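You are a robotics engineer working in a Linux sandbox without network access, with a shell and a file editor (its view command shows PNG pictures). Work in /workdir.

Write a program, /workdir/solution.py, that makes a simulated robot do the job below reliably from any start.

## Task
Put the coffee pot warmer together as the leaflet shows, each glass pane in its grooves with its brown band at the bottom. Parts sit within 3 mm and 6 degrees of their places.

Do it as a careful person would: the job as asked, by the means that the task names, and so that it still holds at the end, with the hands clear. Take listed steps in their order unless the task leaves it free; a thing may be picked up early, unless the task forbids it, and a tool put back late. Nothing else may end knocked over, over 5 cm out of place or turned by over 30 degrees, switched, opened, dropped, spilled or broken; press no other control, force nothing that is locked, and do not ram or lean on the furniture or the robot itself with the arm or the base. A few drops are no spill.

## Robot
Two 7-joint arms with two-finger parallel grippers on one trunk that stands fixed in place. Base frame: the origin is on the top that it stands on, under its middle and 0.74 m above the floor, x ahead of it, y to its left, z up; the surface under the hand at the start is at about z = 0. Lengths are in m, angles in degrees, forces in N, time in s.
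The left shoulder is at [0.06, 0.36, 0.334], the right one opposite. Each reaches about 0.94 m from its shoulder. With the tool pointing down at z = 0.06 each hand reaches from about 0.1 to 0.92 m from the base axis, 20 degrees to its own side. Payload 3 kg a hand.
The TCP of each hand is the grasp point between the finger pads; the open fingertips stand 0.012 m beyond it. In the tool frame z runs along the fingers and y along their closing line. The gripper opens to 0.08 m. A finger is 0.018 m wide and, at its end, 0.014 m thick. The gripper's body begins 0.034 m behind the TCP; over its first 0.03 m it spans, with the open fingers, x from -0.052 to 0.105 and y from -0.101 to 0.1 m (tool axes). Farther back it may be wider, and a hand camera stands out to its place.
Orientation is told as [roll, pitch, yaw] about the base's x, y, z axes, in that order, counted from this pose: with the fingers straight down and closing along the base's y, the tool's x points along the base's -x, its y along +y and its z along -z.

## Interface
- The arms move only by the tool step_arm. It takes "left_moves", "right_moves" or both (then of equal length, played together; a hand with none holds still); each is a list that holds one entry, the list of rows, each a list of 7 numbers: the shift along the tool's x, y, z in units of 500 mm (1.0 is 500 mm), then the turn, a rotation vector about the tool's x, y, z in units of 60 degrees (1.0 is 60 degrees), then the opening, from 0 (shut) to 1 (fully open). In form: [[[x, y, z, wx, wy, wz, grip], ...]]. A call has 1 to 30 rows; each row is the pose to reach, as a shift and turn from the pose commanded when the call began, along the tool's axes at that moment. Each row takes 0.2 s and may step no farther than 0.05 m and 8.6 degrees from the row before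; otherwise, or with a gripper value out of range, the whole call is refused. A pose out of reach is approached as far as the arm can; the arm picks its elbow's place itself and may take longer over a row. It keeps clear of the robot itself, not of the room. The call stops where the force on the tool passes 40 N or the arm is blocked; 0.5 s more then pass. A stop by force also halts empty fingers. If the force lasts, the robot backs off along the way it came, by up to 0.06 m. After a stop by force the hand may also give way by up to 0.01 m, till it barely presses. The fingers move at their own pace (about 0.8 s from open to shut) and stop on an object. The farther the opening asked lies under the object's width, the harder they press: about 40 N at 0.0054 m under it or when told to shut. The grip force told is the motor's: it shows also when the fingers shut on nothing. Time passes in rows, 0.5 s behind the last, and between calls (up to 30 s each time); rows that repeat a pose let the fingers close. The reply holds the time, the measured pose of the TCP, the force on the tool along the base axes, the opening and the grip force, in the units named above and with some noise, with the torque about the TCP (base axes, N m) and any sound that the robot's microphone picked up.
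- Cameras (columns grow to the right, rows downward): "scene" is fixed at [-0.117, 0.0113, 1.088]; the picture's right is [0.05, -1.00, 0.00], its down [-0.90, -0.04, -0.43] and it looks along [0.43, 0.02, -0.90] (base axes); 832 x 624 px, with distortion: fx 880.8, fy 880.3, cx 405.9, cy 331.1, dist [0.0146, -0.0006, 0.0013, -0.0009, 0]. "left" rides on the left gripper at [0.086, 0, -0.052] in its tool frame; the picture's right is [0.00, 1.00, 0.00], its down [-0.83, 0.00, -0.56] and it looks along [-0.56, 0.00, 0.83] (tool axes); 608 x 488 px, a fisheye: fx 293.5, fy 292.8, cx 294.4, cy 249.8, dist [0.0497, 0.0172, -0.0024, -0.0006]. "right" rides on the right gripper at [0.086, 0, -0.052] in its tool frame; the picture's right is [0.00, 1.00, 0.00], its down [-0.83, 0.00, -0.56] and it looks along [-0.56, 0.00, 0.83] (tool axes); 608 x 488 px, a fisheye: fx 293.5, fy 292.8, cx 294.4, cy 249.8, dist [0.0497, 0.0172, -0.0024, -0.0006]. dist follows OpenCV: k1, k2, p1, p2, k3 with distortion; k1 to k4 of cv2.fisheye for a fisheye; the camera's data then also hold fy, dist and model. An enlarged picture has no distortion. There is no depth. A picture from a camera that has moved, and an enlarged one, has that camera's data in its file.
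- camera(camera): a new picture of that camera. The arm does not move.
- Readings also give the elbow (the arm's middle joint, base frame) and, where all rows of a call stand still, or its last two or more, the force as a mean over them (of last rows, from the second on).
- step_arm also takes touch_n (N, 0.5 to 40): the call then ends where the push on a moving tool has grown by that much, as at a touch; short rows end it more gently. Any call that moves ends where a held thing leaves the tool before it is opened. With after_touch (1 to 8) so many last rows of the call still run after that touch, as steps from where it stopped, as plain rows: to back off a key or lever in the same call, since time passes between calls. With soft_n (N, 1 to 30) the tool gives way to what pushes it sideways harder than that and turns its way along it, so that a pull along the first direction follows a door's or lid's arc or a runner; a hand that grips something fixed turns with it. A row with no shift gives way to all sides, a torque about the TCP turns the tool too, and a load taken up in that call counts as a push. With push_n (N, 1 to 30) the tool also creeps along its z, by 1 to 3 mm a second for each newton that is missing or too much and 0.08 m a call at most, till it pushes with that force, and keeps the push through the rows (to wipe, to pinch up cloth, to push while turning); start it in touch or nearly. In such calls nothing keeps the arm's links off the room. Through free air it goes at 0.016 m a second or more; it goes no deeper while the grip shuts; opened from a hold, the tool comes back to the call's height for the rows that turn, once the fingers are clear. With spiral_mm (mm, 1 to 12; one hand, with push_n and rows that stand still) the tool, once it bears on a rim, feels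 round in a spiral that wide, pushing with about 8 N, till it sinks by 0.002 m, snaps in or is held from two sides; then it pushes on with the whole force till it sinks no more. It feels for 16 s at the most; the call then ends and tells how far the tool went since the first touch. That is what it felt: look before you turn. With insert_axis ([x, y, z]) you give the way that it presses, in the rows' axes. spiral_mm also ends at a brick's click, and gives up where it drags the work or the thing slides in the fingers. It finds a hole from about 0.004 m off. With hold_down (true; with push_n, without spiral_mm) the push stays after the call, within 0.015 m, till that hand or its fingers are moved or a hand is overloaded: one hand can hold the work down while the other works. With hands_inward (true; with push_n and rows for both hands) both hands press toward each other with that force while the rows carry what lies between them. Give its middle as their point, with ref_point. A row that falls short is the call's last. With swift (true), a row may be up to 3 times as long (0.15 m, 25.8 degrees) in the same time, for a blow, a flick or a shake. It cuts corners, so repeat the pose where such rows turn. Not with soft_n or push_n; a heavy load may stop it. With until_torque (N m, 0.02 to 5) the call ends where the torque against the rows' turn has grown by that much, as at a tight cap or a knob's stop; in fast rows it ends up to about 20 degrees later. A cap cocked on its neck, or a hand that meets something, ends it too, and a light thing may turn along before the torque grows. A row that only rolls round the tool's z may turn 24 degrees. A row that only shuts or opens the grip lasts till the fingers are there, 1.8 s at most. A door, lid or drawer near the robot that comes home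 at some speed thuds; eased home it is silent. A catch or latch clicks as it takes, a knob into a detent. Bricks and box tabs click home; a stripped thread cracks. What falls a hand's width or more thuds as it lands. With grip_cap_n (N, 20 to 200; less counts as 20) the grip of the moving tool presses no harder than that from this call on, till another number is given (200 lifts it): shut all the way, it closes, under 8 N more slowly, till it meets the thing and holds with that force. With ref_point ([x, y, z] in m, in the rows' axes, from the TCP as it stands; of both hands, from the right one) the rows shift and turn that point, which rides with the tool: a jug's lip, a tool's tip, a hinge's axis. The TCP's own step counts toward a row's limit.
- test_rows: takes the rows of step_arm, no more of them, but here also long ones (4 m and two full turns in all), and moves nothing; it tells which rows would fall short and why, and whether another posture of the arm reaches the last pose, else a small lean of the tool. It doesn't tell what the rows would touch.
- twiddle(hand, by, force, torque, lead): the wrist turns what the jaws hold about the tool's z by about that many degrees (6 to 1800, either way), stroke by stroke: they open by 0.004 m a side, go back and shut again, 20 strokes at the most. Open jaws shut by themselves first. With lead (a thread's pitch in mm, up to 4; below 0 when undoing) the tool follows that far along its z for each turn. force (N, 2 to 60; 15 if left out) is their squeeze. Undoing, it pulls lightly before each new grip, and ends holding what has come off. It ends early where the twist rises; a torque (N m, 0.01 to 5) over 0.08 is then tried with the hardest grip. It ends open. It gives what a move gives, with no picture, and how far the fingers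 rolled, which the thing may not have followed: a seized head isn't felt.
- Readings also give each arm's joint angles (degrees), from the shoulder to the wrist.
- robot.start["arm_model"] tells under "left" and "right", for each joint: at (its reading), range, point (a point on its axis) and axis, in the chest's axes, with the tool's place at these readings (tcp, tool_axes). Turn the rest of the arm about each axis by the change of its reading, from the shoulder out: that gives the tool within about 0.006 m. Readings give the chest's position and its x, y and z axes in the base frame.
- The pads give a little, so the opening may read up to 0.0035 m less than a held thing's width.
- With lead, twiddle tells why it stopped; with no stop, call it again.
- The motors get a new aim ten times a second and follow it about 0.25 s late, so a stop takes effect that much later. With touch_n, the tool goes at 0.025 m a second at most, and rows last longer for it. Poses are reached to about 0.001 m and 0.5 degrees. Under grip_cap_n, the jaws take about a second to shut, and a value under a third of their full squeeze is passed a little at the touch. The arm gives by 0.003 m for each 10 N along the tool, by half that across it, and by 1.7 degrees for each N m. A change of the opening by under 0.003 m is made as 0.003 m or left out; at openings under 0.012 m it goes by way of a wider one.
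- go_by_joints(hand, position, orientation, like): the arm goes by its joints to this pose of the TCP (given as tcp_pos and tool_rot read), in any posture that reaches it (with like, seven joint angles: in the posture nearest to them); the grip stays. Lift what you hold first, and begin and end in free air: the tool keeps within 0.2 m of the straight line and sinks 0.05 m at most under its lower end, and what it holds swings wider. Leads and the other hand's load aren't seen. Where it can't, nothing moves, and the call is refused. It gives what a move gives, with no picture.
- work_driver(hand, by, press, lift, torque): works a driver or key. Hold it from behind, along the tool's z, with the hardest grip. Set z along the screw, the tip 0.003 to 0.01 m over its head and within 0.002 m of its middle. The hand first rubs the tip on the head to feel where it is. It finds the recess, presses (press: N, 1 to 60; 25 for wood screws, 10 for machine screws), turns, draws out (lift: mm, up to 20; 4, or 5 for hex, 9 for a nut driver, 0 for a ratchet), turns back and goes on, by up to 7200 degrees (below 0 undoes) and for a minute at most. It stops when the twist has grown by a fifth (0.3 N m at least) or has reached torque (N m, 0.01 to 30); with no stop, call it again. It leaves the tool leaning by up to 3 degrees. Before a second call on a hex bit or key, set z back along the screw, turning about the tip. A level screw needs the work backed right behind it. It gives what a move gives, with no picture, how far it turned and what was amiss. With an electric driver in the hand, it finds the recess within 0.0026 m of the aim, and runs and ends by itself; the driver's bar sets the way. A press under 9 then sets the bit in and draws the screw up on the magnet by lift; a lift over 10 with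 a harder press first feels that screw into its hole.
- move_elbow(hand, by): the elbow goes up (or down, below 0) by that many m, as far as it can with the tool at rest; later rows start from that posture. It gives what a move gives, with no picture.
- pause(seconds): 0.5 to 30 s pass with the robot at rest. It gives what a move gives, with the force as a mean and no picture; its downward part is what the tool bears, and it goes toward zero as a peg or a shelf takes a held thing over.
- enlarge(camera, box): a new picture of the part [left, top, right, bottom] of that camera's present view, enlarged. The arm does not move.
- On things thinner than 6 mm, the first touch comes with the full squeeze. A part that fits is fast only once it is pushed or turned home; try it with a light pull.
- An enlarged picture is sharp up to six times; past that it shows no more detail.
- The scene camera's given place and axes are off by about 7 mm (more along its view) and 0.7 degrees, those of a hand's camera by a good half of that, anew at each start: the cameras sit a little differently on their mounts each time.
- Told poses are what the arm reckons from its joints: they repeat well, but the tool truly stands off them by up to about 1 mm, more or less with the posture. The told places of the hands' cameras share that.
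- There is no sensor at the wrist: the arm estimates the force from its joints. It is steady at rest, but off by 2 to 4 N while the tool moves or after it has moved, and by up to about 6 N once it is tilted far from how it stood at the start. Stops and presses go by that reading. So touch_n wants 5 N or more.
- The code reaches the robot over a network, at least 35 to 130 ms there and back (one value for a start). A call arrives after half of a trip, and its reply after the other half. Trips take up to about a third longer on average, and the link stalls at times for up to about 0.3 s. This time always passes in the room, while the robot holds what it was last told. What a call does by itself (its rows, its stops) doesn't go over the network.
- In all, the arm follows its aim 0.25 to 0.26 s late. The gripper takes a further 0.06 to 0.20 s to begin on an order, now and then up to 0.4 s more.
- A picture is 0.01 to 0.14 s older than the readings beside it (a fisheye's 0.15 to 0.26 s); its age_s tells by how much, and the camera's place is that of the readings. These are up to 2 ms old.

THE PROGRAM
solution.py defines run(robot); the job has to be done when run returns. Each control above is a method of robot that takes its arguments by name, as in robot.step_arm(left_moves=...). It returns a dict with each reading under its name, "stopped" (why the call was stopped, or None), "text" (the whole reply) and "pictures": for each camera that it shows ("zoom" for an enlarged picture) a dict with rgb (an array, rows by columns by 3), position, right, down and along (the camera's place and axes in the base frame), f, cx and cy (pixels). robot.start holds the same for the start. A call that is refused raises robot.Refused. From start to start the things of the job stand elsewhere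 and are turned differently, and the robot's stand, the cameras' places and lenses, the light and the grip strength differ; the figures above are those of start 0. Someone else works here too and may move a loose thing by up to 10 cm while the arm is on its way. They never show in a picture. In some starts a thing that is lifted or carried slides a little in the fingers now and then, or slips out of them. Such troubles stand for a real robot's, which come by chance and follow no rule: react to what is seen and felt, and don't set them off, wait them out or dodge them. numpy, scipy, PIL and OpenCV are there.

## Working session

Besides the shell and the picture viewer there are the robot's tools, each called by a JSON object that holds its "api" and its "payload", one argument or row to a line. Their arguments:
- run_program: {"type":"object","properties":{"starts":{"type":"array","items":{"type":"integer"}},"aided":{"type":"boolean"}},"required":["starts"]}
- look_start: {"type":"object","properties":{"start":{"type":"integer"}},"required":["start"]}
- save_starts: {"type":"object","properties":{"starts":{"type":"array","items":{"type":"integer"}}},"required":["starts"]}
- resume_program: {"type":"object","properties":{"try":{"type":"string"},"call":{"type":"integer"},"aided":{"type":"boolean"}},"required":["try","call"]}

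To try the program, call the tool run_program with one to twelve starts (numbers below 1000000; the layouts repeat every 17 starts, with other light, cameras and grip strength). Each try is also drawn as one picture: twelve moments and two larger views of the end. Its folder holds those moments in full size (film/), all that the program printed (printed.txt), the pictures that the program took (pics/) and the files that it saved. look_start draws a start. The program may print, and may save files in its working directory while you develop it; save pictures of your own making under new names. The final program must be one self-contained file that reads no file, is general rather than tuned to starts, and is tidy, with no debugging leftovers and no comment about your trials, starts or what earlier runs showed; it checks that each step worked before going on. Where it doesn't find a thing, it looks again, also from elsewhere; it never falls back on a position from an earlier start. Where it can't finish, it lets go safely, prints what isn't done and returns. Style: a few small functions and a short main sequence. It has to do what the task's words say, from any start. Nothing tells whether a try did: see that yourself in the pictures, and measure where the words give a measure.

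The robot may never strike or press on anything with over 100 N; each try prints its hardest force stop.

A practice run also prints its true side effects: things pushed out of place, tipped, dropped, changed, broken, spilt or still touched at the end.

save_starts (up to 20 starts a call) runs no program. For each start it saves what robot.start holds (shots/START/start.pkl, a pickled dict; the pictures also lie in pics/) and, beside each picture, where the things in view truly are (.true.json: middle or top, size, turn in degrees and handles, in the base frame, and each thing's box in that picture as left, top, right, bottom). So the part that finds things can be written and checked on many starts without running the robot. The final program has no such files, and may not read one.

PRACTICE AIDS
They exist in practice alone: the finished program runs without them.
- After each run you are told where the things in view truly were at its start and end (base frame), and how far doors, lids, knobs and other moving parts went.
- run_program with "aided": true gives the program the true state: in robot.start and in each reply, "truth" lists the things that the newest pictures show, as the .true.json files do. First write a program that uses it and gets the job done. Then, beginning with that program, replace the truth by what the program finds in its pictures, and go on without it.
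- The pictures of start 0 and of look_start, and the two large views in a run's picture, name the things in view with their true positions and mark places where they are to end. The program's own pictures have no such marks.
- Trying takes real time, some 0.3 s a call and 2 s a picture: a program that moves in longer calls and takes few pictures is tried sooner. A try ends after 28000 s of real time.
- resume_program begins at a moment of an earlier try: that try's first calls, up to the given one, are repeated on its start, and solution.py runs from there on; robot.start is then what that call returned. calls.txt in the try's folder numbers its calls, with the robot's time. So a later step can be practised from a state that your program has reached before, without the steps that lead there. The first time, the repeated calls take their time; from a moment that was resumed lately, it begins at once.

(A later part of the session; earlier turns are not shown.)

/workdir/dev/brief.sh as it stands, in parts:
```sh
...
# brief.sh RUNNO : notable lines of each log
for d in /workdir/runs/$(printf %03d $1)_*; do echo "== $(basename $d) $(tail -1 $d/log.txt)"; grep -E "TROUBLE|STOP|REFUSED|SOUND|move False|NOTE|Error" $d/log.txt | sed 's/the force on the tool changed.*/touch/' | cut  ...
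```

```bash
cd /workdir; for s in 51 53 56 58 59 60 62; do echo "== $s"; grep -E "TROUBLE|STOP|REFUSED|SOUND|move False|NOTE|Error" runs/016_start$s/log.txt | sed 's/the force on the tool changed.*/touch/' | cut -c1-140 | head -16; done
```

```text
== 51
[489s c295] NOTE moved bronze crown frame [ 422. -301.    8.] [-31. -75.   0.] tilt 0 yaw -48.0
[490s c297] TROUBLE the frame is no longer where it was
== 53
[237s c139] NOTE hold chimney v25 [-1.27  2.37 -2.  ] err[ 1.5 -0.3  1.8] tilt1
[326s c201] NOTE hold long pane 2 v35 [-0.31 -6.33 -0.  ] err[ 0.1 -1.2  0.6] tilt0
[365s c230] NOTE hold short pane 1 v40 [-0.82 -7.44 -0.  ] err[ 0.5 -0.9  1.3] tilt0
[373s c237] NOTE retry short pane 1
[385s c247] NOTE retry short pane 1
[397s c257] NOTE retry short pane 1
[409s c267] NOTE retry short pane 1
[413s c270] NOTE hold short pane 1 v48 [ 0.66 -4.96  0.01] err[ 1.  -1.3  1.9] tilt1
[421s c277] NOTE retry short pane 1
[433s c287] NOTE retry short pane 1
[445s c297] NOTE retry short pane 1
[457s c307] NOTE retry short pane 1
[469s c317] STOP step_arm stopped in row 3 (left hand): touch
[469s c317]     move False z159.9 off[-0.1  -0.9   0.58] goal[-0.1  -0.9  64.89] F[0.3, 1.6, 0.3] w2.9 q[-70.  -16.9 131.3 132.3  21.8  37.4
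[470s c318] NOTE retry short pane 1
[478s c325] NOTE hold short pane 1 v59 [12.35 -6.54 -5.  ] err[10.8 -1.  -5.6] tilt0
== 56
[276s c151] NOTE hold chimney v26 [ 3.64 -1.1  -1.99] err[ 1.1  1.8 -0.8] tilt0
[615s c371] NOTE retry short bar
== 58
[176s c90] NOTE aside tealight True
[446s c266] NOTE hold short pane 1 v45 [-2.41  1.03  0.  ] err[ 2.6 -0.6  1.1] tilt1
== 59
[164s c85] NOTE aside long bar True
[213s c107] NOTE hold cup v20 [ 2.09 -1.26 -2.  ] err[ 0.3  1.8 -0.4] tilt0
== 60
[331s c180] NOTE hold long pane 1 v30 [ 0.01 -7.16  0.  ] err[-0.3  0.1 -0. ] tilt1
[456s c269] NOTE hold short pane 2 v45 [ 1.48 -7.11  2.  ] err[-4.1  1.2 -6.4] tilt0
[459s c273] NOTE hold short pane 2 v46 [-2.3   7.14 -2.  ] err[-0.8  1.3  0.4] tilt2
[463s c276] STOP step_arm stopped in row 3 (left hand): touch
[463s c276]     move False z148.6 off[-0.25  0.02 -0.06] goal[-0.25  0.02 61.05] F[-1.2, 0.0, 0.0] w3.4 q[ 35.6  26.7  34.6 116.8 -19.3  43.
[464s c277] NOTE retry short pane 2
[472s c284] NOTE hold short pane 2 v48 [-2.5   6.71 -2.  ] err[-0.5  0.9  0.5] tilt2
[476s c287] STOP step_arm stopped in row 4 (left hand): touch
[476s c287]     move False z148.5 off[-0.54 -0.52  0.04] goal[-0.54 -0.52 61.15] F[-1.2, 0.7, 1.1] w3.4 q[ 35.   26.9  35.3 116.9 -19.8  43.
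[477s c288] NOTE retry short pane 2
[481s c291] NOTE hold short pane 2 v49 [ 4.76  3.26 -4.  ] err[-6.5  1.2 -3.6] tilt1
[485s c295] NOTE hold short pane 2 v50 [-7.01  3.72  2.01] err[-0.2  1.1  0.1] tilt2
[488s c298] NOTE retry short pane 2
[493s c301] NOTE hold short pane 2 v51 [-6.78  3.58  2.  ] err[-0.1  0.8 -0. ] tilt2
[494s c302] NOTE moved brass candle cup [ 266. -128.   16.] [0. 4. 0.] tilt 0 yaw 154.0
[494s c302] NOTE moved white tealight [ 266. -127.   22.] [-1.  3.  0.] tilt 0 yaw 17.0
== 62
```

```bash
cd /workdir; ls; ls dev; wc -l src/*
```

```text
__pycache__
dev
pics
runs
shots
solution.py
src
start0
tmp
brief.sh
build.sh
debug_tail.py
ed.py
geo.py
holds.py
m1.py
m2.py
m3.py
mk_holds.py
off.py
sheet.py
show.py
t_chim.py
t_hard.py
t_hold.py
t_links.py
t_pane.py
t_plan.py
t_search.py
xlib.py
  248 src/1_geometry.py
  219 src/2_vision.py
  173 src/3_arm.py
  114 src/4_plan.py
  355 src/5_job.py
 1109 total
```

```bash
cd /workdir; cat src/1_geometry.py src/2_vision.py
```

```text
"""Puts the coffee pot warmer together with the two arms and their hand cameras.

Lengths are in mm and angles in degrees. A pose is a 4x4 matrix; a part's own frame has its
origin in the middle of its foot, x along its length and z up.
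"""
from contextlib import suppress
from dataclasses import dataclass, field, replace
from itertools import islice, product

import cv2
import numpy as np
from numpy.linalg import inv, norm
from scipy.ndimage import maximum_filter1d
from scipy.optimize import least_squares
from scipy.spatial.transform import Rotation


class Trouble(Exception):
    """A step that did not work."""


# ------------------------------------------------------------------ geometry

def pose(x=0, y=0, z=0, rx=0, ry=0, rz=0):
    """A shift and a rotation vector as a pose; arrays give a stack of poses."""
    values = np.stack(np.broadcast_arrays(x, y, z, rx, ry, rz), -1).astype(float)
    rows = values.reshape(-1, 6)
    T = np.tile(np.eye(4), (len(rows), 1, 1))
    T[:, :3, :3] = Rotation.from_rotvec(rows[:, 3:], degrees=True).as_matrix()
    T[:, :3, 3] = rows[:, :3]
    return T.reshape(values.shape[:-1] + (4, 4))


def twist(T):
    """The shift and rotation vector of a pose."""
    return np.concatenate([T[..., :3, 3], Rotation.from_matrix(T[..., :3, :3]).as_rotvec(degrees=True)], -1)


def raised(T, height):
    return pose(z=height) @ T


def placed(T, points):
    return points @ T[..., :3, :3].swapaxes(-1, -2) + T[..., None, :3, 3]


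def grid(*axes):
    return np.stack(np.meshgrid(*axes, indexing='ij'), -1).reshape(-1, len(axes))


def box(x, y, z):
    """A box as its low and high corner; a single number is a half width."""
    return np.sort(np.array([(-s, s) if np.isscalar(s) else s for s in (x, y, z)], float).T, 0)


def line(a, b, step=3):
    """Samples of an edge: each is a point and the edge's direction there."""
    a, b = np.array(a, float), np.array(b, float)
    n = int(np.ceil(norm(b - a) / step))
    return np.c_[a + np.outer(np.arange(n) + .5, b - a) / n, np.tile((b - a) / norm(b - a), (n, 1))]


def loop(corners, step=3):
    return np.vstack([line(a, b, step) for a, b in zip(corners, np.roll(corners, -1, 0))])


def rectangle(x, y, z, step=3):
    return loop([(x, y, z), (-x, y, z), (-x, -y, z), (x, -y, z)], step)


def ring(r, z, x=0, y=0, n=60):
    a = np.arange(n) * 2 * np.pi / n
    return np.c_[x + r * np.cos(a), y + r * np.sin(a), np.full(n, z), -np.sin(a), np.cos(a), 0 * a]


def fourfold(edges=(), boxes=()):
    """Edges and boxes with their mirror images in x and y."""
    signs = np.array(list(product((1, -1), (1, -1), (1,))))
    return ([e * np.tile(s, 2) for e in edges for s in signs],
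            [np.sort(b * s, 0) for b in boxes for s in signs])


@dataclass(eq=False)
class Thing:
    """A thing's edges, its solid boxes and upright tubes, spots that have its colour,
    spots beyond it that have not, the room that a passing hand leaves it, and its pose."""
    name: str
    edges: list = ()
    boxes: list = ()
    tubes: list = ()
    colour: str = 'any'
    spots: list = ((0, 0, 0),)
    beyond: list = ()
    berth: float = 10
    at: np.ndarray = field(default_factory=pose)

    def __post_init__(self):
        self.edges = np.vstack([np.zeros((0, 6)), *self.edges])
        self.spots = np.array(self.spots, float)

    def put(self, at):
        return replace(self, edges=[self.edges], at=at)

    def points(self):
        return placed(self.at, self.edges[:, :3])

    def hulls(self):
        return [*self.boxes, *[box(r1, r1, (z0, z1)) for _, r1, z0, z1 in self.tubes]]

    def lift_over(self, points):
        """How far each set of points has to rise to pass over the thing."""
        x, y, z = np.moveaxis(placed(inv(self.at), points), -1, 0)
        hulls = np.array(self.hulls()) + [[-self.berth], [self.berth]]
        return np.max([((x > low[0]) & (x < high[0]) & (y > low[1]) & (y < high[1])) * (high[2] - z)
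                       for low, high in hulls], (0, -1))

    def distance(self, points):
        """How far the points are from the thing: zero inside it, and only roughly beyond 20 mm."""
        corners = np.vstack(self.hulls())
        p = placed(inv(self.at), points.reshape(-1, 3))
        distance = norm(p - np.clip(p, corners.min(0), corners.max(0)), axis=1)
        p = p[distance < 20]
        r, z = np.hypot(p[:, 0], p[:, 1]), p[:, 2]
        gaps = [norm(p - np.clip(p, low, high), axis=1) for low, high in self.boxes]
        gaps += [np.hypot(r - np.clip(r, r0, r1), z - np.clip(z, z0, z1)) for r0, r1, z0, z1 in self.tubes]
        distance[distance < 20] = np.min(gaps, 0)
        return distance.reshape(points.shape[:-1])

    def hides(self, points, eye, skin=.2):
        """Which of the points the thing hides from the eye."""
        hidden = np.zeros(len(points), bool)
        p = placed(inv(self.at), points)
        ray = placed(inv(self.at), eye[None]) - p + 1e-7
        for low, high in self.boxes:
            a, b = (low + skin - p) / ray, (high - skin - p) / ray
            hidden |= np.minimum(np.maximum(a, b).min(1), 1) > np.maximum(np.minimum(a, b).max(1), 0)
        for r0, r1, z0, z1 in self.tubes:
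            t0, t1 = np.sort(np.clip([(z0 + skin - p[:, 2]) / ray[:, 2], (z1 - skin - p[:, 2]) / ray[:, 2]], 0, 1), 0)
            nearest = np.clip(-(p * ray)[:, :2].sum(1) / (ray[:, :2] ** 2).sum(1), t0, t1)
            r = [norm((p + t[:, None] * ray)[:, :2], axis=1) for t in (nearest, t0, t1)]
            hidden |= (t1 > t0) & (r[0] < r1 - skin) & (np.maximum(r[1], r[2]) > r0 + skin)
        return hidden


def clearance(points, things):
    """The least distance between the things and each set of points."""
    return np.min([np.full(points.shape[:-2], np.inf), *[thing.distance(points).min(-1) for thing in things]], 0)


# ------------------------------------------------------------------ the things of the job

def make_base():
    post = np.array([(73, 53), (57, 53), (57, 47.6), (61.5, 47.6), (61.5, 42.4), (57, 42.4), (57, 37),
                     (62.4, 37), (62.4, 41.5), (67.6, 41.5), (67.6, 37), (73, 37)])
    edges, boxes = fourfold(
        [loop(np.c_[post, np.full(12, 84)], 2), loop(np.c_[post, np.full(12, 14)], 4),
         *[line((*post[k], 14), (*post[k], 84), 6) for k in (0, 1, 2, 5, 6, 7, 10, 11)],
         line((0, 61, 14), (78, 61, 14)), line((81, 0, 14), (81, 58, 14)),
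         line((0, 61, 0), (78, 61, 0), 6), line((81, 0, 0), (81, 58, 0), 6)],
        [box((57, 73), (47.6, 53), (0, 84)), box((67.6, 73), (37, 53), (0, 84)), box((61.5, 73), (41.5, 53), (0, 84)),
         box((57, 62.4), (37, 42.4), (0, 84)), box((63.7, 70.3), (43.7, 50.3), (84, 93.2))])
    return Thing('base', edges + [ring(23.9, 14)], boxes + [box(81, 61, (0, 14))],
                 colour='brown', spots=[(35, 0, 14), (-35, 0, 14), (0, 40, 14), (0, -40, 14)])


def make_frame():
    inner = np.array([(0, 48), (3, 48), (3, 36), (56, 36), (56, 3), (68, 3), (68, 0)])
    edges, boxes = fourfold(
        [*[line((*a, 16), (*b, 16), 2) for a, b in zip(inner, inner[1:])], ring(4.1, 16, 67, 47, 16),
         line((0, 55, 16), (73, 55, 16)), line((75, 0, 16), (75, 53, 16)),
         line((0, 55, 0), (73, 55, 0), 5), line((75, 0, 0), (75, 53, 0), 5),
         line((0, 36, 0), (56, 36, 0), 5), line((56, 0, 0), (56, 36, 0), 5)],
        [box((-1, 75), (36, 55), (0, 16)), box((56, 75), (-1, 55), (0, 16))])
    return Thing('frame', edges, boxes, colour='brown',
                 spots=[(30, 45, 16), (-30, -45, 16), (65, -20, 16), (-65, 20, 16)])


def make_plate(name, outline, half, colour):
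    """An upright pane or bar from its outline in x and z and half its thickness."""
    (x, z), foot = np.max(outline, 0), np.min(outline, 0)[1]
    edges = [loop([(a, y, b) for a, b in outline], 2) for y in (half, -half)]
    edges += [line((a, -1.2, b), (a, 1.2, b), .3) for a, b in outline]
    return Thing(name, edges, [box(x, half, (foot, z))], colour=colour,
                 spots=[(k * x, 0, z) for k in (.2, -.2, .8, -.8, .5, -.5)], beyond=[(x + 9, 0, z), (-x - 9, 0, z)])


def make_pane(name, x, colour):
    return make_plate(name, [(x, .1), (x, 67.9), (-x, 67.9), (-x, .1)], 2, colour)


def make_bar(name, x, notched, plain):
    notch = notched + np.sign(plain - notched) * 9.4
    side = [(3.1, notch), (3.1, notched), (x, notched), (x, plain)]
    return make_plate(name, side + [(-a, b) for a, b in side[::-1]], 2.5, 'brass')


def make_leaflet():
    edges = [line((-210, -96, 1), (210, -96, 1), 8), *[line((x, -96, 1), (x, 0, 134), 8) for x in (-210, 210)]]
    steps = [box(210, (y, 96), (0, (y + 96) * 1.38)) for y in range(-93, 96, 9)]
    spots = [(x, -94, 4) for x in (0, -100, 100, -195, 195)]
    return Thing('leaflet', edges, steps, colour='white', spots=spots, berth=40)


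def make_things():
    slots = [line((x, -35, 14), (x, 35, 14)) for x in (-23, -17, 17, 23)]
    round_spots = lambda r, z: [(r, 0, z), (-r, 0, z), (0, r, z), (0, -r, z)]
    things = [
        make_base(), make_frame(), make_leaflet(),
        Thing('bar stand', [rectangle(38, 35, 14), *slots],
              [box(x, 35, (0, 14)) for x in ((-38, -23), 17, (23, 38))],
              colour='beech', spots=[(0, 0, 14), (31, 20, 14), (-31, -20, 14)]),
        *[make_pane(f'long pane {k}', 60.9, 'orange') for k in (1, 2)],
        *[make_pane(f'short pane {k}', 40.9, 'green') for k in (1, 2)],
        Thing('cup', [ring(23, 12), ring(21, 12), ring(19.9, 10.75), ring(22.8, 0)],
              tubes=[(21, 22.8, 0, 12), (19.9, 22.8, 0, 10.75), (-1, 22.8, 0, 4)],
              colour='brass', spots=round_spots(18, 9)),
        Thing('tealight', [ring(19, 16), ring(19, 0, n=30)], tubes=[(-1, 19, 0, 16)],
              colour='white', spots=round_spots(11, 16)),
        make_bar('long bar', 67.3, 17.8, .2), make_bar('short bar', 47.3, .2, 17.8),
        Thing('chimney', [ring(23.6, 45.3), *[ring(26.6, z) for z in (1, 5, 41, 45.1)]],
              tubes=[(23.6, 26.3, 0, 45.4)], spots=[(0, 0, 46)])]
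    return {thing.name: thing for thing in things}


def make_pane_stand(panes):
    """The stand under the four panes."""
    at = panes[0].at.copy()
    at[:3, 3] = np.mean([pane.at[:3, 3] for pane in panes], 0) * (1, 1, 0)
    return Thing('pane stand', boxes=[box(32, 76, (0, 20))], at=at)


def make_robot(margin=0):
    """The pole and the two arms' columns."""
    column = [(-1, 88 + margin, 0, 60), (-1, 75 + 1.8 * margin, 0, 145), (-1, 65 + margin / 2, 0, 250), (-1, 98, 250, 420)]
    return [Thing('pole', boxes=[box((-200, 75), 30, (70, 140))], tubes=[(-1, 52, 0, 330)]),
            *[Thing('column', tubes=column, at=pose(60, y)) for y in (360, -360)]]


def hand_boxes(opening):
    """The hand in the tool frame: six boxes for the fingers, then the body, the camera and the wrist."""
    y = opening / 2
    fingers = [box(9, s * np.array(span), z) for s in (1, -1)
               for span, z in (((y, y + 14), (-8, 12)), ((y + 1, y + 21), (-18, -8)), ((y + 2, y + 27), (-34, -18)))]
    body = [box(22, 102, (-110, -34)), box(31, 102, (-110, -55)), box((72, 108), 15, (-88, -53)), box((30, 80), 8, (-100, -66)),
            box((-53, 0), 18, (-86, -47)), box(46, 46, (-290, -110))]
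    return fingers + body


# ------------------------------------------------------------------ vision

DIRECTIONS = 12
COLOURS = {
    'any': lambda warm, green, light: light > -9,
    'brown': lambda warm, green, light: (warm > .3) & (warm < 1.1) & (light < .1),
    'beech': lambda warm, green, light: (warm > .5) & (warm < 1.15) & (light > -.3),
    'brass': lambda warm, green, light: (warm > .7) | (warm > .1) & (light > .45),
    'orange': lambda warm, green, light: (warm > .7) & (green < -.25),
    'green': lambda warm, green, light: (green > .05) & (warm + green > .2),
    'white': lambda warm, green, light: (warm > .1) & (warm < .6) & (light > -.1),
}


def camera_pose(picture):
    turn = Rotation.from_matrix(np.c_[picture['right'], picture['down'], picture['along']])
    return pose(*np.array(picture['position']) * 1000, *turn.as_rotvec(degrees=True))


class View:
    """A pinhole picture from a hand camera, with maps of its edges and colours."""

    def __init__(self, picture, arm):
        self.told = camera_pose(picture)
        self.f, self.centre = picture['f'], np.array([picture['cx'], picture['cy']])
        self.arm, self.hand = arm, Thing('hand', boxes=hand_boxes(arm.width)[:6], at=arm.tool)
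        self.rgb = cv2.GaussianBlur(picture['rgb'].astype(np.float32), (0, 0), .9)
        self.image = self.rgb * 100 / np.clip(np.median(self.rgb), 50, 130)
        self.size = np.array(self.rgb.shape[1::-1])
        self.gaps, self.masks = self.edge_maps(), {}

    @property
    def camera(self):
        return self.told @ self.arm.mount

    def edge_maps(self):
        """For each direction, the distance of every pixel from an edge that runs that way."""
        dx, dy = (cv2.Sobel(self.image, cv2.CV_32F, *order) for order in ((1, 0), (0, 1)))
        edges = cv2.Canny(dx.astype(np.int16), dy.astype(np.int16), 12, 24, L2gradient=True) > 0
        way = np.arctan2(2 * (dx * dy).sum(2), (dx * dx - dy * dy).sum(2)) + np.pi
        along = [np.cos(way - 2 * np.pi * k / DIRECTIONS) > .8 for k in range(DIRECTIONS)]
        gaps = [cv2.distanceTransform(np.uint8(~(edges & a)), cv2.DIST_L2, 3) for a in along]
        return np.minimum(gaps, 250).astype(np.uint8)

    def project(self, points):
        """The pixels of the points, and the mm that a pixel spans at each."""
        p = placed(inv(self.camera), points)
        scale = np.maximum(p[..., 2], 1) / self.f
        return p[..., :2] / scale[..., None] + self.centre, scale

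    def pixel(self, uv):
        """Array indices of the pixels, and which of them lie in the picture."""
        index = np.clip(uv + .5, 3, self.size - 4).astype(int)
        return (index[..., 1], index[..., 0]), (abs(index - uv) < 1).all(-1)

    def sees(self, points, things, skin=.2):
        seen = self.pixel(self.project(points)[0])[1]
        for thing in [self.hand, *things]:
            seen[seen] = ~thing.hides(points[seen], self.camera[:3, 3], skin)
        return seen

    def colour_vote(self, points, colour):
        """1 where the colour (judged against the table's) is at a point, -1 where not, 0 outside the picture."""
        if colour not in self.masks:
            r, g, b = np.log((self.rgb + 4) / self.arm.table_colour).transpose(2, 0, 1)
            self.masks[colour] = cv2.dilate(np.uint8(COLOURS[colour](r - b, g - r, (r + g + b) / 3)), np.ones((5, 5)))
        index, inside = self.pixel(self.project(points)[0])
        return inside * np.where(self.masks[colour][index], 1, -1)

    def edge_hits(self, edges, poses, slack):
        """For each pose, how many edge samples meet a picture edge and how many are in the picture."""
        uv, scale = self.project(placed(poses, edges[:, :3]))
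        step = self.project(placed(poses, edges[:, :3] + edges[:, 3:]))[0] - uv
        way = np.rint(np.arctan2(step[..., 1], step[..., 0]) * DIRECTIONS / np.pi).astype(int) % DIRECTIONS
        index, inside = self.pixel(uv)
        hits = np.clip(1 - (self.gaps[(way, *index)] / (slack / scale + 1)) ** 2, 0, 1)
        return np.array([(hits * inside).sum(-1), inside.sum(-1)])

    def steps_at(self, points, axis):
        """From 0 to 1: how sharply the picture changes downward (axis 0) or sideways (1) near each point."""
        slope = (cv2.Sobel(self.image, cv2.CV_32F, axis, 1 - axis, scale=.25) ** 2).sum(2)
        steps = cv2.blur(maximum_filter1d(slope / (slope + 100), 5 + 4 * axis, axis=axis), (3, 3))
        return steps[self.pixel(self.project(points)[0])[0]]

    def edge_points(self, edges, at, slack):
        """The picture's edge next to each sample: its pixel, its normal, a weight and the slack in pixels."""
        uv, scale = self.project(placed(at, edges[:, :3]))
        along = self.project(placed(at, edges[:, :3] + edges[:, 3:]))[0] - uv
        along /= norm(along, axis=1, keepdims=True) + 1e-9
        normal, spread = along[:, ::-1] * (1, -1), np.clip(slack / scale, 1, 10)[:, None]
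        reach = int(2.5 * spread.max()) + 3
        steps = np.arange(-reach, reach + 1)
        across = uv[:, None] + steps[:, None] * normal[:, None]
        profile = np.mean([cv2.remap(self.image, np.float32(across + k * along[:, None]), None, cv2.INTER_CUBIC)
                           for k in (-2, 0, 2)], 0)
        slope = norm(profile[:, 2:] - profile[:, :-2], axis=2)
        before, here, after = slope[:, :-2], slope[:, 1:-1], slope[:, 2:]
        peak = (here >= after) & (here > before)
        offset = steps[2:-2] + peak * (after - before) / np.maximum(4 * here - 2 * after - 2 * before, 1e-6)
        weight = peak * here ** 2 / (here ** 2 + 64) * np.exp(-.5 * (offset / spread) ** 2)
        best = np.arange(len(uv)), weight.argmax(1)
        return uv + offset[best][:, None] * normal, normal, weight[best], spread[:, 0]


def visible_edges(thing, view, others):
    return thing.edges[view.sees(thing.points(), [thing, *others])]


def rank(poses, edges, views, slack, samples):
    """The poses, sorted by the share of the edges that the pictures bear out."""
    edges, scores = edges[np.linspace(0, len(edges) - 1, samples).astype(int)], []
    for part in np.array_split(poses, len(poses) // 4000 + 1):
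        hits, count = sum(view.edge_hits(edges, part, slack) for view in views)
        scores.append(hits / (count + .3 * samples))
    return poses[np.argsort(-np.concatenate(scores), kind='stable')]


def fit(thing, view, others, play):
    """Fits the thing's pose to the picture, each freedom within about its play.

    Gives the pose and its support: the share of the thing's visible edges that were found.
    """
    x = np.zeros(6)
    for slack in (1, .7, .5, .35, .25, .15, .15):
        trials = thing.at @ pose(*(x + np.eye(7, 6, -1) * .01).T)
        edges = visible_edges(thing.put(trials[0]), view, others)
        if len(edges) < 12:
            return thing.at, 0
        found, normal, weight, spread = view.edge_points(edges, trials[0], slack)
        miss = ((found - view.project(placed(trials, edges[:, :3]))[0]) * normal).sum(-1) * weight ** .5 / spread
        slopes = np.r_[(miss[0] - miss[1:]).T / .01, np.eye(6) / play]
        x += np.linalg.lstsq(slopes, np.r_[miss[0], -x / play], rcond=None)[0]
    return thing.at @ pose(*x), weight.sum() / (len(weight) + 10)


def settle(thing, view, others, reach, play):
    """The best pose within reach (in each freedom) of the thing's, and its support."""
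    edges, at, reach = visible_edges(thing, view, others), thing.at, np.array(reach, float)
    while len(edges) and reach[:3].max() > 1:
        shifts = grid(*[np.linspace(-r, r, 7 if r else 1) for r in reach])
        shifts = shifts[np.argsort(norm(shifts, axis=1))]
        at = rank(at @ pose(*shifts.T), edges, [view], reach[:3].max() / 3, 150)[0]
        reach /= 2
    return fit(thing.put(at), view, others, play)


def find_in_fingers(part, view):
    """The pose of a held part, which may have slid down or tilted between the pads, and its support."""
    edges, tool = visible_edges(part, view, []), view.hand.at
    ends, sides = edges[abs(edges[:, 4]) > .5, :3], edges[abs(edges[:, 4]) <= .5, :3]
    sides = sides[norm(sides[:, None] - ends, axis=2).min(1, initial=np.inf) < 12]
    shift, drop, tilt = grid(np.arange(-5, 5.1, .5), np.arange(-4, 22, .5), np.arange(-10, 11)).T
    poses = raised(tool @ pose(shift, ry=tilt) @ inv(tool) @ part.at, -drop)
    score = view.steps_at(placed(poses, ends), 0).sum(1) + view.steps_at(placed(poses, sides), 1).sum(1)
    score -= .4 * abs(shift) + .7 * abs(drop) ** .5 + 1.5 * abs(tilt) ** .5
    across = replace(part, edges=[part.edges[abs(part.edges[:, 4]) > .5]], at=poses[score.argmax()])
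    at, _ = fit(across, view, [], (1, .3, 1, .01, .01, .01))
    return fit(part.put(at), view, [], (.01, 1, .01, .3, .01, .01 if part.tubes else .3))


def colour_share(thing, views, others):
    """The share of the thing's spots that show its colour."""
    spots = placed(thing.at, thing.spots)
    votes = np.array([view.colour_vote(spots, thing.colour) * view.sees(spots, others, -3) for view in views])
    return min((votes > 0).any(0).sum() / max(votes.any(0).sum(), len(spots) * .5), 1)


def guesses(thing, views, others, area):
    """Poses in the area (rows of x and y) where the thing's colour and outline show, best first."""
    anchors = np.c_[area, np.full(len(area), placed(thing.at, thing.spots)[0, 2])]
    likely = np.zeros(len(anchors), bool)
    for view in views:
        match = view.colour_vote(anchors, thing.colour) > 0
        likely[match] |= view.sees(anchors[match], others, -3)
    rest = pose(*-placed(thing.at, thing.spots)[0, :2]) @ thing.at
    yaws = [0] if thing.tubes else np.arange(0, 360, 4)
    poses = (pose(*anchors[likely, :2].T)[:, None] @ pose(rz=yaws) @ rest).reshape(-1, 4, 4)
    for spot, sign in [*product(thing.spots[1:4], [1]), *product(thing.beyond, [-1])]:
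        points = placed(poses, np.array([spot]))[:, 0]
        poses = poses[sign * sum(view.colour_vote(points, thing.colour) for view in views) >= 0]
    points = thing.points()
    hidden = [thing.hides(points, thing.at[:3, 3] + eye) for eye in grid((-200, 200), (-200, 200), (500,))]
    outline = thing.edges[np.sum(hidden, 0) < 2]
    poses = rank(poses, outline, views, 4, 20)[:8000]
    poses = poses[clearance(placed(poses, thing.spots), others) > 3]
    return rank(poses, outline, views, 3, 100)


def search(thing, views, others, area):
    """Looks for the thing all over the area; gives the best pose and its support."""
    poses, best = guesses(thing, views, others, area), (thing.at, 0)
    turn = 0 if thing.tubes else 3
    for _ in range(8):
        if not len(poses):
            break
        guess = thing.put(poses[0])
        shown = np.array([len(visible_edges(guess, view, others)) for view in views]) ** 2 + 1e-6
        fits = [settle(guess, view, others, (5, 5, 0, 0, 0, turn), (3, 3, .3, .1, .1, turn + .01)) for view in views]
        support = np.array([found[1] for found in fits])
        at = fits[np.argmax(support * shown)][0]
        share = colour_share(thing.put(at), views, others)
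        best = max(best, (at, np.average(support, weights=shown) * share), key=lambda found: found[1])
        poses = poses[norm(poses[:, :2, 3] - poses[0, :2, 3], axis=1) > 8]
    return best


def mount_error(views, poses):
    """The change of the camera's mount that makes all views show the base at one place, and that place."""
    corners = grid((-70, 70), (-50, 50), (0, 84))
    cameras = np.array([view.camera for view in views])

    def misfit(x):
        seen = placed(cameras @ pose(*x[:6]) @ inv(cameras) @ poses, corners)
        return np.r_[(seen - placed(pose(x[6], x[7], rz=x[8]), corners)).ravel(), x[:6] * (.05, .05, .05, .5, .5, .5)]

    x = least_squares(misfit, np.r_[np.zeros(6), twist(poses[0])[[0, 1, 5]]], loss='soft_l1', f_scale=.3).x
    return pose(*x[:6]), pose(x[6], x[7], rz=x[8])
```

```bash
cd /workdir; cat src/3_arm.py src/4_plan.py
```

```text
# ------------------------------------------------------------------ one arm

DOWN = pose(ry=180)
HEADROOM = 126
JITTER = np.repeat((.2, .1), 3)


def subdivide(waypoints, step, turn=8):
    poses = []
    for a, b in zip(waypoints, waypoints[1:]):
        change = twist(inv(a) @ b)
        n = int(max(norm(change[:3]) / step, norm(change[3:]) / turn)) + 1
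        poses.extend(a @ pose(*np.outer(change, np.arange(1, n + 1) / n)))
    return np.array(poses)


class Arm:
    """An arm with its gripper and camera. `aim` is the commanded pose of the tool, `tool` the measured one."""

    def __init__(self, robot, side):
        self.robot, self.side, self.sign = robot, side, 1 if side == 'left' else -1
        self.model = {key: np.array(value) for key, value in robot.start['arm_model'][side].items()}
        self.chest = np.array(robot.start['chest position'])
        self.shoulder = (self.model['point'][0] + self.chest)[:2] * 1000
        self.read(robot.start)
        self.aim, self.opening = self.tool, 80
        self.lens = robot.start['pictures'][side]
        self.eye = inv(self.tool) @ camera_pose(self.lens)
        self.mount, self.table_colour = pose(), None

    def read(self, reply):
        self.tool = pose(*np.array(reply[f'{self.side}_tcp_pos']) * 1000)
        turn = Rotation.from_euler('xyz', reply[f'{self.side}_tool_rot'], degrees=True)
        self.tool[:3, :3] = turn.as_matrix() @ DOWN[:3, :3]
        self.width = reply[f'{self.side}_gripper_width'] * 1000
        self.joints = np.array(reply[f'{self.side}_joint angles'])
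        self.force = norm(reply[f'{self.side}_contact_force'])
        return reply

    def forward(self, joints):
        """The tool poses for rows of joint angles, and each joint's point and axis."""
        T, points, axes = pose(np.zeros(len(joints))), [], []
        for angle, point, axis in zip((joints - self.model['at']).T, self.model['point'], self.model['axis']):
            point = (point + self.chest) * 1000
            points.append(placed(T, point[None])[:, 0])
            axes.append(T[:, :3, :3] @ axis)
            T = T @ pose(*point, *np.outer(axis, angle)) @ pose(*-point)
        tool = pose(*(self.model['tcp'] + self.chest) * 1000)
        tool[:3, :3] = self.model['tool_axes'].T
        return T @ tool, np.stack(points, 1), np.stack(axes, 1)

    def inverse(self, poses):
        """Joint angles with the elbow on top, and how far they stay from the joints' ends."""
        poses = poses.reshape(-1, 4, 4)
        joints, free = np.tile([0., 10, 0, 125, 0, 60, 0], (len(poses), 1)), [0, 1, 3, 4, 5, 6]
        out = poses[:, :2, 3] - self.shoulder
        joints[:, 0] = np.degrees(np.arctan2(out[:, 1], out[:, 0])) * self.model['axis'][0, 2]
        for _ in range(20):
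            T, points, axes = self.forward(joints)
            miss = np.c_[(poses - T)[:, :3, 3], 5 * twist(poses @ inv(T))[:, 3:]]
            slopes = np.dstack([np.radians(np.cross(axes, T[:, None, :3, 3] - points)), 5 * axes])[:, free]
            change = np.linalg.solve(slopes @ slopes.swapaxes(1, 2) + .03 * np.eye(6), slopes @ miss[..., None])
            joints[:, free] += np.clip(change[..., 0], -30, 30)
        joints[:, 6] = (joints[:, 6] + 225) % 360 - 225
        low, high = self.model['range'].T
        margin = np.minimum(np.minimum(joints - low, high - joints).min(1), joints[:, 3] - 38)
        return joints, np.where(norm(miss, axis=1) < 1, margin, -90)

    def rows(self, poses):
        steps, last = twist(inv(self.aim) @ poses), np.zeros(3)
        for turn in steps[:, 3:]:
            turn[:] = last = min(turn, turn * (1 - 360 / (norm(turn) + 1e-9)), key=lambda w: norm(w - last))
        rows = np.c_[steps[:, :3] / 500, steps[:, 3:] / 60, np.full(len(steps), self.opening / 80)]
        return {f'{self.side}_moves': [rows.tolist()]}

    def move(self, *waypoints, step=40, **limits):
        """Goes along straight lines; False if the tool was stopped or fell short."""
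        poses = subdivide([self.aim, *waypoints], step)
        for part in np.array_split(poses, len(poses) // 30 + 1):
            stopped = self.read(self.robot.step_arm(**self.rows(part), **limits))['stopped']
            way = subdivide([self.aim, *part], .2, .2) if stopped else part[-1:]
            misses = norm(twist(inv(way) @ self.tool), axis=1)
            pressing = not stopped and self.force > 8 and misses.min() < 15
            self.aim = way[misses.argmin()] if misses.min() < 5 or pressing else self.tool
            if stopped or misses.min() >= 5:
                return False
        return True

    def reaches(self, waypoints):
        try:
            return 'fall short' not in self.robot.test_rows(**self.rows(np.array(waypoints)))['text']
        except self.robot.Refused:
            return False

    def crowding(self, poses):
        """From 0 to 1: how near the wrist is to the other arm's shoulder."""
        wrist = poses[:, :2, 3] - 180 * poses[:, :2, 2]
        return np.clip((300 - norm(wrist - self.shoulder * (1, -1), axis=1)) / 100, 0, 1)

    def drawn_in(self, T):
        """The pose moved high up and to a radius at which the arm can swing round freely."""
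        out = T[:2, 3] - self.shoulder
        return pose(*out * (np.clip(norm(out), 330, 430) / norm(out) - 1), max(300 - T[2, 3], 0)) @ T

    def swing(self, goal):
        """Goes high above the table by the joints, ending with the elbow on top."""
        via = goal
        if norm((goal - self.aim)[:3, 3]) > 30:
            self.move(raised(self.aim, max(200 - self.aim[2, 3], 0)), self.drawn_in(self.aim))
            via = self.drawn_in(goal)
        turn = Rotation.from_matrix((via @ DOWN)[:3, :3]).as_euler('xyz', degrees=True)
        try:
            self.read(self.robot.go_by_joints(hand=self.side, position=(via[:3, 3] / 1000).tolist(),
                                              orientation=turn.tolist(), like=self.inverse(via)[0][0].tolist()))
        except self.robot.Refused:
            return False
        self.aim = via if norm(twist(inv(via) @ self.tool)) < 5 else self.tool
        return self.aim is goal or self.aim is via and self.move(goal)

    def park(self):
        spot = pose(-40, 735 * self.sign, 340, rz=105 * self.sign) @ DOWN
        if norm(twist(inv(spot) @ self.tool)) > 5 and not self.swing(spot):
            self.move(*self.route(self.aim, spot, np.zeros((1, 3)), []), spot)

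    def route(self, start, goal, points, things):
        """Waypoints from above the start to above the goal, round the shoulder and with the points
        (tool frame) over the things."""
        share, ends = np.linspace(0, 1, 41)[:, None], np.array([start, goal])
        out, joints = ends[:, :2, 3] - self.shoulder, self.inverse(ends)[0]
        polar = np.c_[np.arctan2(out[:, 1], out[:, 0]), norm(out, axis=1), ends[:, 2, 3]]
        bearing, radius, height = (polar[0] + share * (polar[1] - polar[0])).T
        radius += (420 - radius) * np.sin(np.pi * share[:, 0]) * min(np.ptp(bearing) ** 2, 1)
        way = self.forward(joints[0] + share * (joints[1] - joints[0]))[0]
        way[:, :3, 3] = np.c_[self.shoulder + radius[:, None] * np.c_[np.cos(bearing), np.sin(bearing)], height]
        way[[0, -1]] = ends
        swept = placed(way, points)
        needed = maximum_filter1d(np.max([0 * height, *[thing.lift_over(swept) for thing in things]], 0), 9)
        wanted = np.maximum(HEADROOM * (1 - self.crowding(way)), 30) - swept[..., 2].min(1)
        return raised(way, np.maximum(needed, wanted))[::4]

    def grip(self, opening):
        """Moves the fingers and waits till they stand still."""
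        self.opening = opening
        for _ in range(4):
            before = self.width
            self.read(self.robot.step_arm(**self.rows(np.array([self.aim] * 2))))
            if abs(self.width - before) < .5:
                break

    def raise_elbow(self):
        if abs(self.joints[2]) > 20:
            with suppress(self.robot.Refused):
                self.read(self.robot.move_elbow(hand=self.side, by=.2))

    def look(self, points):
        """A sharp picture that frames the points, as far as the lens takes them in."""
        self.read(self.robot.pause(seconds=.5))
        drift = twist(inv(self.aim) @ self.tool)
        self.aim = self.aim @ pose(*drift - np.clip(drift / 2, -JITTER, JITTER))
        p = placed(inv(self.tool @ self.eye @ self.mount), points)
        across = norm(p[:, :2], axis=1, keepdims=True) + 1e-9
        angle = np.minimum(np.arctan2(across, p[:, 2:]), 1)
        uv = p[:, :2] / across * angle * (1 + self.lens['dist'][0] * angle ** 2) * self.lens['f']
        uv = np.clip(uv, -195, 195) + (self.lens['cx'], self.lens['cy'])
        middle, half = (uv.min(0) + uv.max(0)) / 2, np.maximum(np.ptp(uv, axis=0) / 2 + 12, 70)
        middle = np.clip(middle, half, self.lens['rgb'].shape[1::-1] - half)
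        frame = [*map(int, middle - half), *map(int, middle + half)]
        view = View(self.robot.enlarge(camera=self.side, box=frame)['pictures']['zoom'], self)
        if self.table_colour is None:
            self.table_colour = np.median(view.rgb.reshape(-1, 3), 0) + 4
        return view


# ------------------------------------------------------------------ choosing a grasp

LEANS = (0, 12, -12, 24, 35, 45, 55, -24, -35)
KEEP_OUT = make_robot(16)


@dataclass(eq=False)
class Step:
    """A step of the leaflet: where the part goes on the base and how it may be held."""
    part: str
    goal: np.ndarray
    depth: float      # from where the part begins to enter down to its seat
    width: float      # of the part between the fingers
    opening: float
    holds: list       # x and y of the fingers on the part, and the height of their tips
    guide: str = 'base'
    drop: float = 0   # it is let go this far above its seat
    leans: tuple = LEANS
    skews: tuple = (0,)   # by which the closing fingers may turn the part


def holds_along(reach, tips):
    return [(x * reach, 0, tip) for tip in tips for x in sorted(np.linspace(-1, 1, 11), key=abs)]


PANE = dict(depth=70, width=4, opening=17, holds=[(x, 0, tip) for tip in (51, 56) for x in (0, 12, -12, 25, -25)])
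BAR = dict(width=5, opening=28, guide='frame', skews=(0, 13, -13, 25, -25, 40, -40))
STEPS = [
    Step('cup', pose(z=10.4), 3.6, 46, 59, [(0, 0, 2.2), (0, 0, 5.3)], leans=LEANS[:5]),
    Step('tealight', pose(z=14.4), 8, 38, 51, [(0, 0, 2.2), (0, 0, 8.5)], 'cup', drop=1, leans=LEANS[:5]),
    Step('chimney', pose(z=14), 14.5, 52.8, 66, [(0, 0, 28)], 'cup', leans=LEANS[:5]),
    Step('long pane 1', pose(0, 45, 14), **PANE),
    Step('long pane 2', pose(0, -45, 14), **PANE),
    Step('short pane 1', pose(65, 0, 14, rz=90), **PANE),
    Step('short pane 2', pose(-65, 0, 14, rz=90), **PANE),
    Step('frame', pose(z=84), 9.2, 19, 32, [(x, 45.5, 2.5) for x in (0, 20, -20)], leans=LEANS[:5]),
    Step('long bar', pose(z=90), 10, holds=holds_along(62, (3, 9)), **BAR),
    Step('short bar', pose(z=90, rz=90), 18, holds=holds_along(42, (3, 9)), **BAR)]


@dataclass(eq=False)
class Plan:
    """The tool takes the part at part.at @ spin @ grasp and sets it down at goal @ grasp."""
    cost: float
    arm: Arm
    spin: np.ndarray
    grasp: np.ndarray
    goal: np.ndarray


def hand_points(opening):
    """Points on the hand's surface, in the tool frame."""
    points = []
    for low, high in hand_boxes(opening):
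        spacing = 6 if high[2] > -20 else 12 if high[2] > -100 else 23
        p = grid(*[np.linspace(a, b, int((b - a) / spacing) + 2) for a, b in zip(low, high)])
        points.append(p[((p == low) | (p == high)).any(1)])
    return np.vstack(points)


def grasps(step, flips):
    """Tool poses in the part's frame, how the closing fingers turn the part, and a cost for each."""
    hold, flip, lean, skew = grid(np.arange(len(step.holds)), flips, step.leans, step.skews).T
    holds = np.array(step.holds)[hold]
    (x, y, tip), sin, cos = holds.T, np.sin(np.radians(lean)), np.cos(np.radians(lean))
    tools = pose(x, y, tip + 12 * cos + 9 * abs(sin), rz=flip) @ pose(3 * sin, ry=lean) @ DOWN
    from_camera = np.maximum(x * np.where(flip, 1, -1), 0)
    costs = norm((holds - holds[0]) / (12, 12, 5), axis=1) + abs(lean) / 5 + abs(skew) / 4 + from_camera / 5
    return tools, pose(x, y, rz=skew) @ pose(-x, -y), costs


def strain(arms, tools, points, things):
    """For each arm and tool pose, a cost for nearness to things and to the joints' ends; inf if it won't do."""
    poses = tools.reshape(-1, 4, 4)
    margins = np.array([arm.inverse(np.r_[poses, raised(poses, 115)])[1].reshape(2, -1).min(0) for arm in arms])
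    crowding = np.array([arm.crowding(poses) for arm in arms])
    costs = np.where(margins > 3, 25 / np.clip(margins, 1, 30) + 4 * crowding, np.inf)
    usable = np.isfinite(costs).any(0)
    hand = placed(poses[usable], points)
    intruding = sum((thing.distance(hand) < 4).sum(-1) for thing in KEEP_OUT)
    costs[:, usable] += np.where(intruding < 60, 4 * intruding ** .5, np.inf)
    for weight, least, group in ((15, 4, points[:, 2] < -30), (5, 1.2, points[:, 2] >= -30)):
        room = np.minimum(clearance(hand[:, group], things), 15) * (hand[:, group, 2].min(1) > least)
        costs[:, usable] += np.where(room > least, weight / (room + .1), np.inf)
    return costs.reshape(len(arms), *tools.shape[:-2])


def plans(arms, step, part, goal, things):
    """Yields the ways to take the part among the things and to set it at the goal, best first."""
    spins = pose(rz=np.arange(0, 360, 15 if part.tubes else 180))
    all_grasps = grasps(step, (0,) if part.tubes else (0, 180))
    order, points, found = np.argsort(all_grasps[2], kind='stable'), hand_points(step.opening), []
    shut = hand_points(step.width)
    open_and_shut = np.r_[points, shut[shut[:, 2] > -20]]
    for batch in np.array_split(order, len(order) * len(spins) // 200 + 1):
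        tools, skews, costs = (values[batch] for values in all_grasps)
        turns = spins @ skews[:, None]
        jammed = (skews[:, None, 0, 1] != 0) & (clearance(placed(part.at @ turns, part.edges[:, :3]), things) < 2)
        taking = np.where(jammed, np.inf, strain(arms, part.at @ turns @ tools[:, None], points, things))
        if np.isfinite(taking).any():
            setting = strain(arms, raised(goal, step.drop) @ spins @ tools[:, None], open_and_shut, things)
            total = costs[:, None] + taking + setting.min(2, keepdims=True)
            found += [Plan(total[a, g, s], arms[a], turns[g, s], tools[g], goal @ spins[setting[a, g].argmin()])
                      for a, g, s in np.argwhere(np.isfinite(total))]
        found.sort(key=lambda plan: plan.cost)
        while found and found[0].cost < costs[-1] + 6:
            yield found.pop(0)
    yield from found


def least_cost(options):
    return min([plan.cost for plan in islice(options, 1)], default=np.inf)
```

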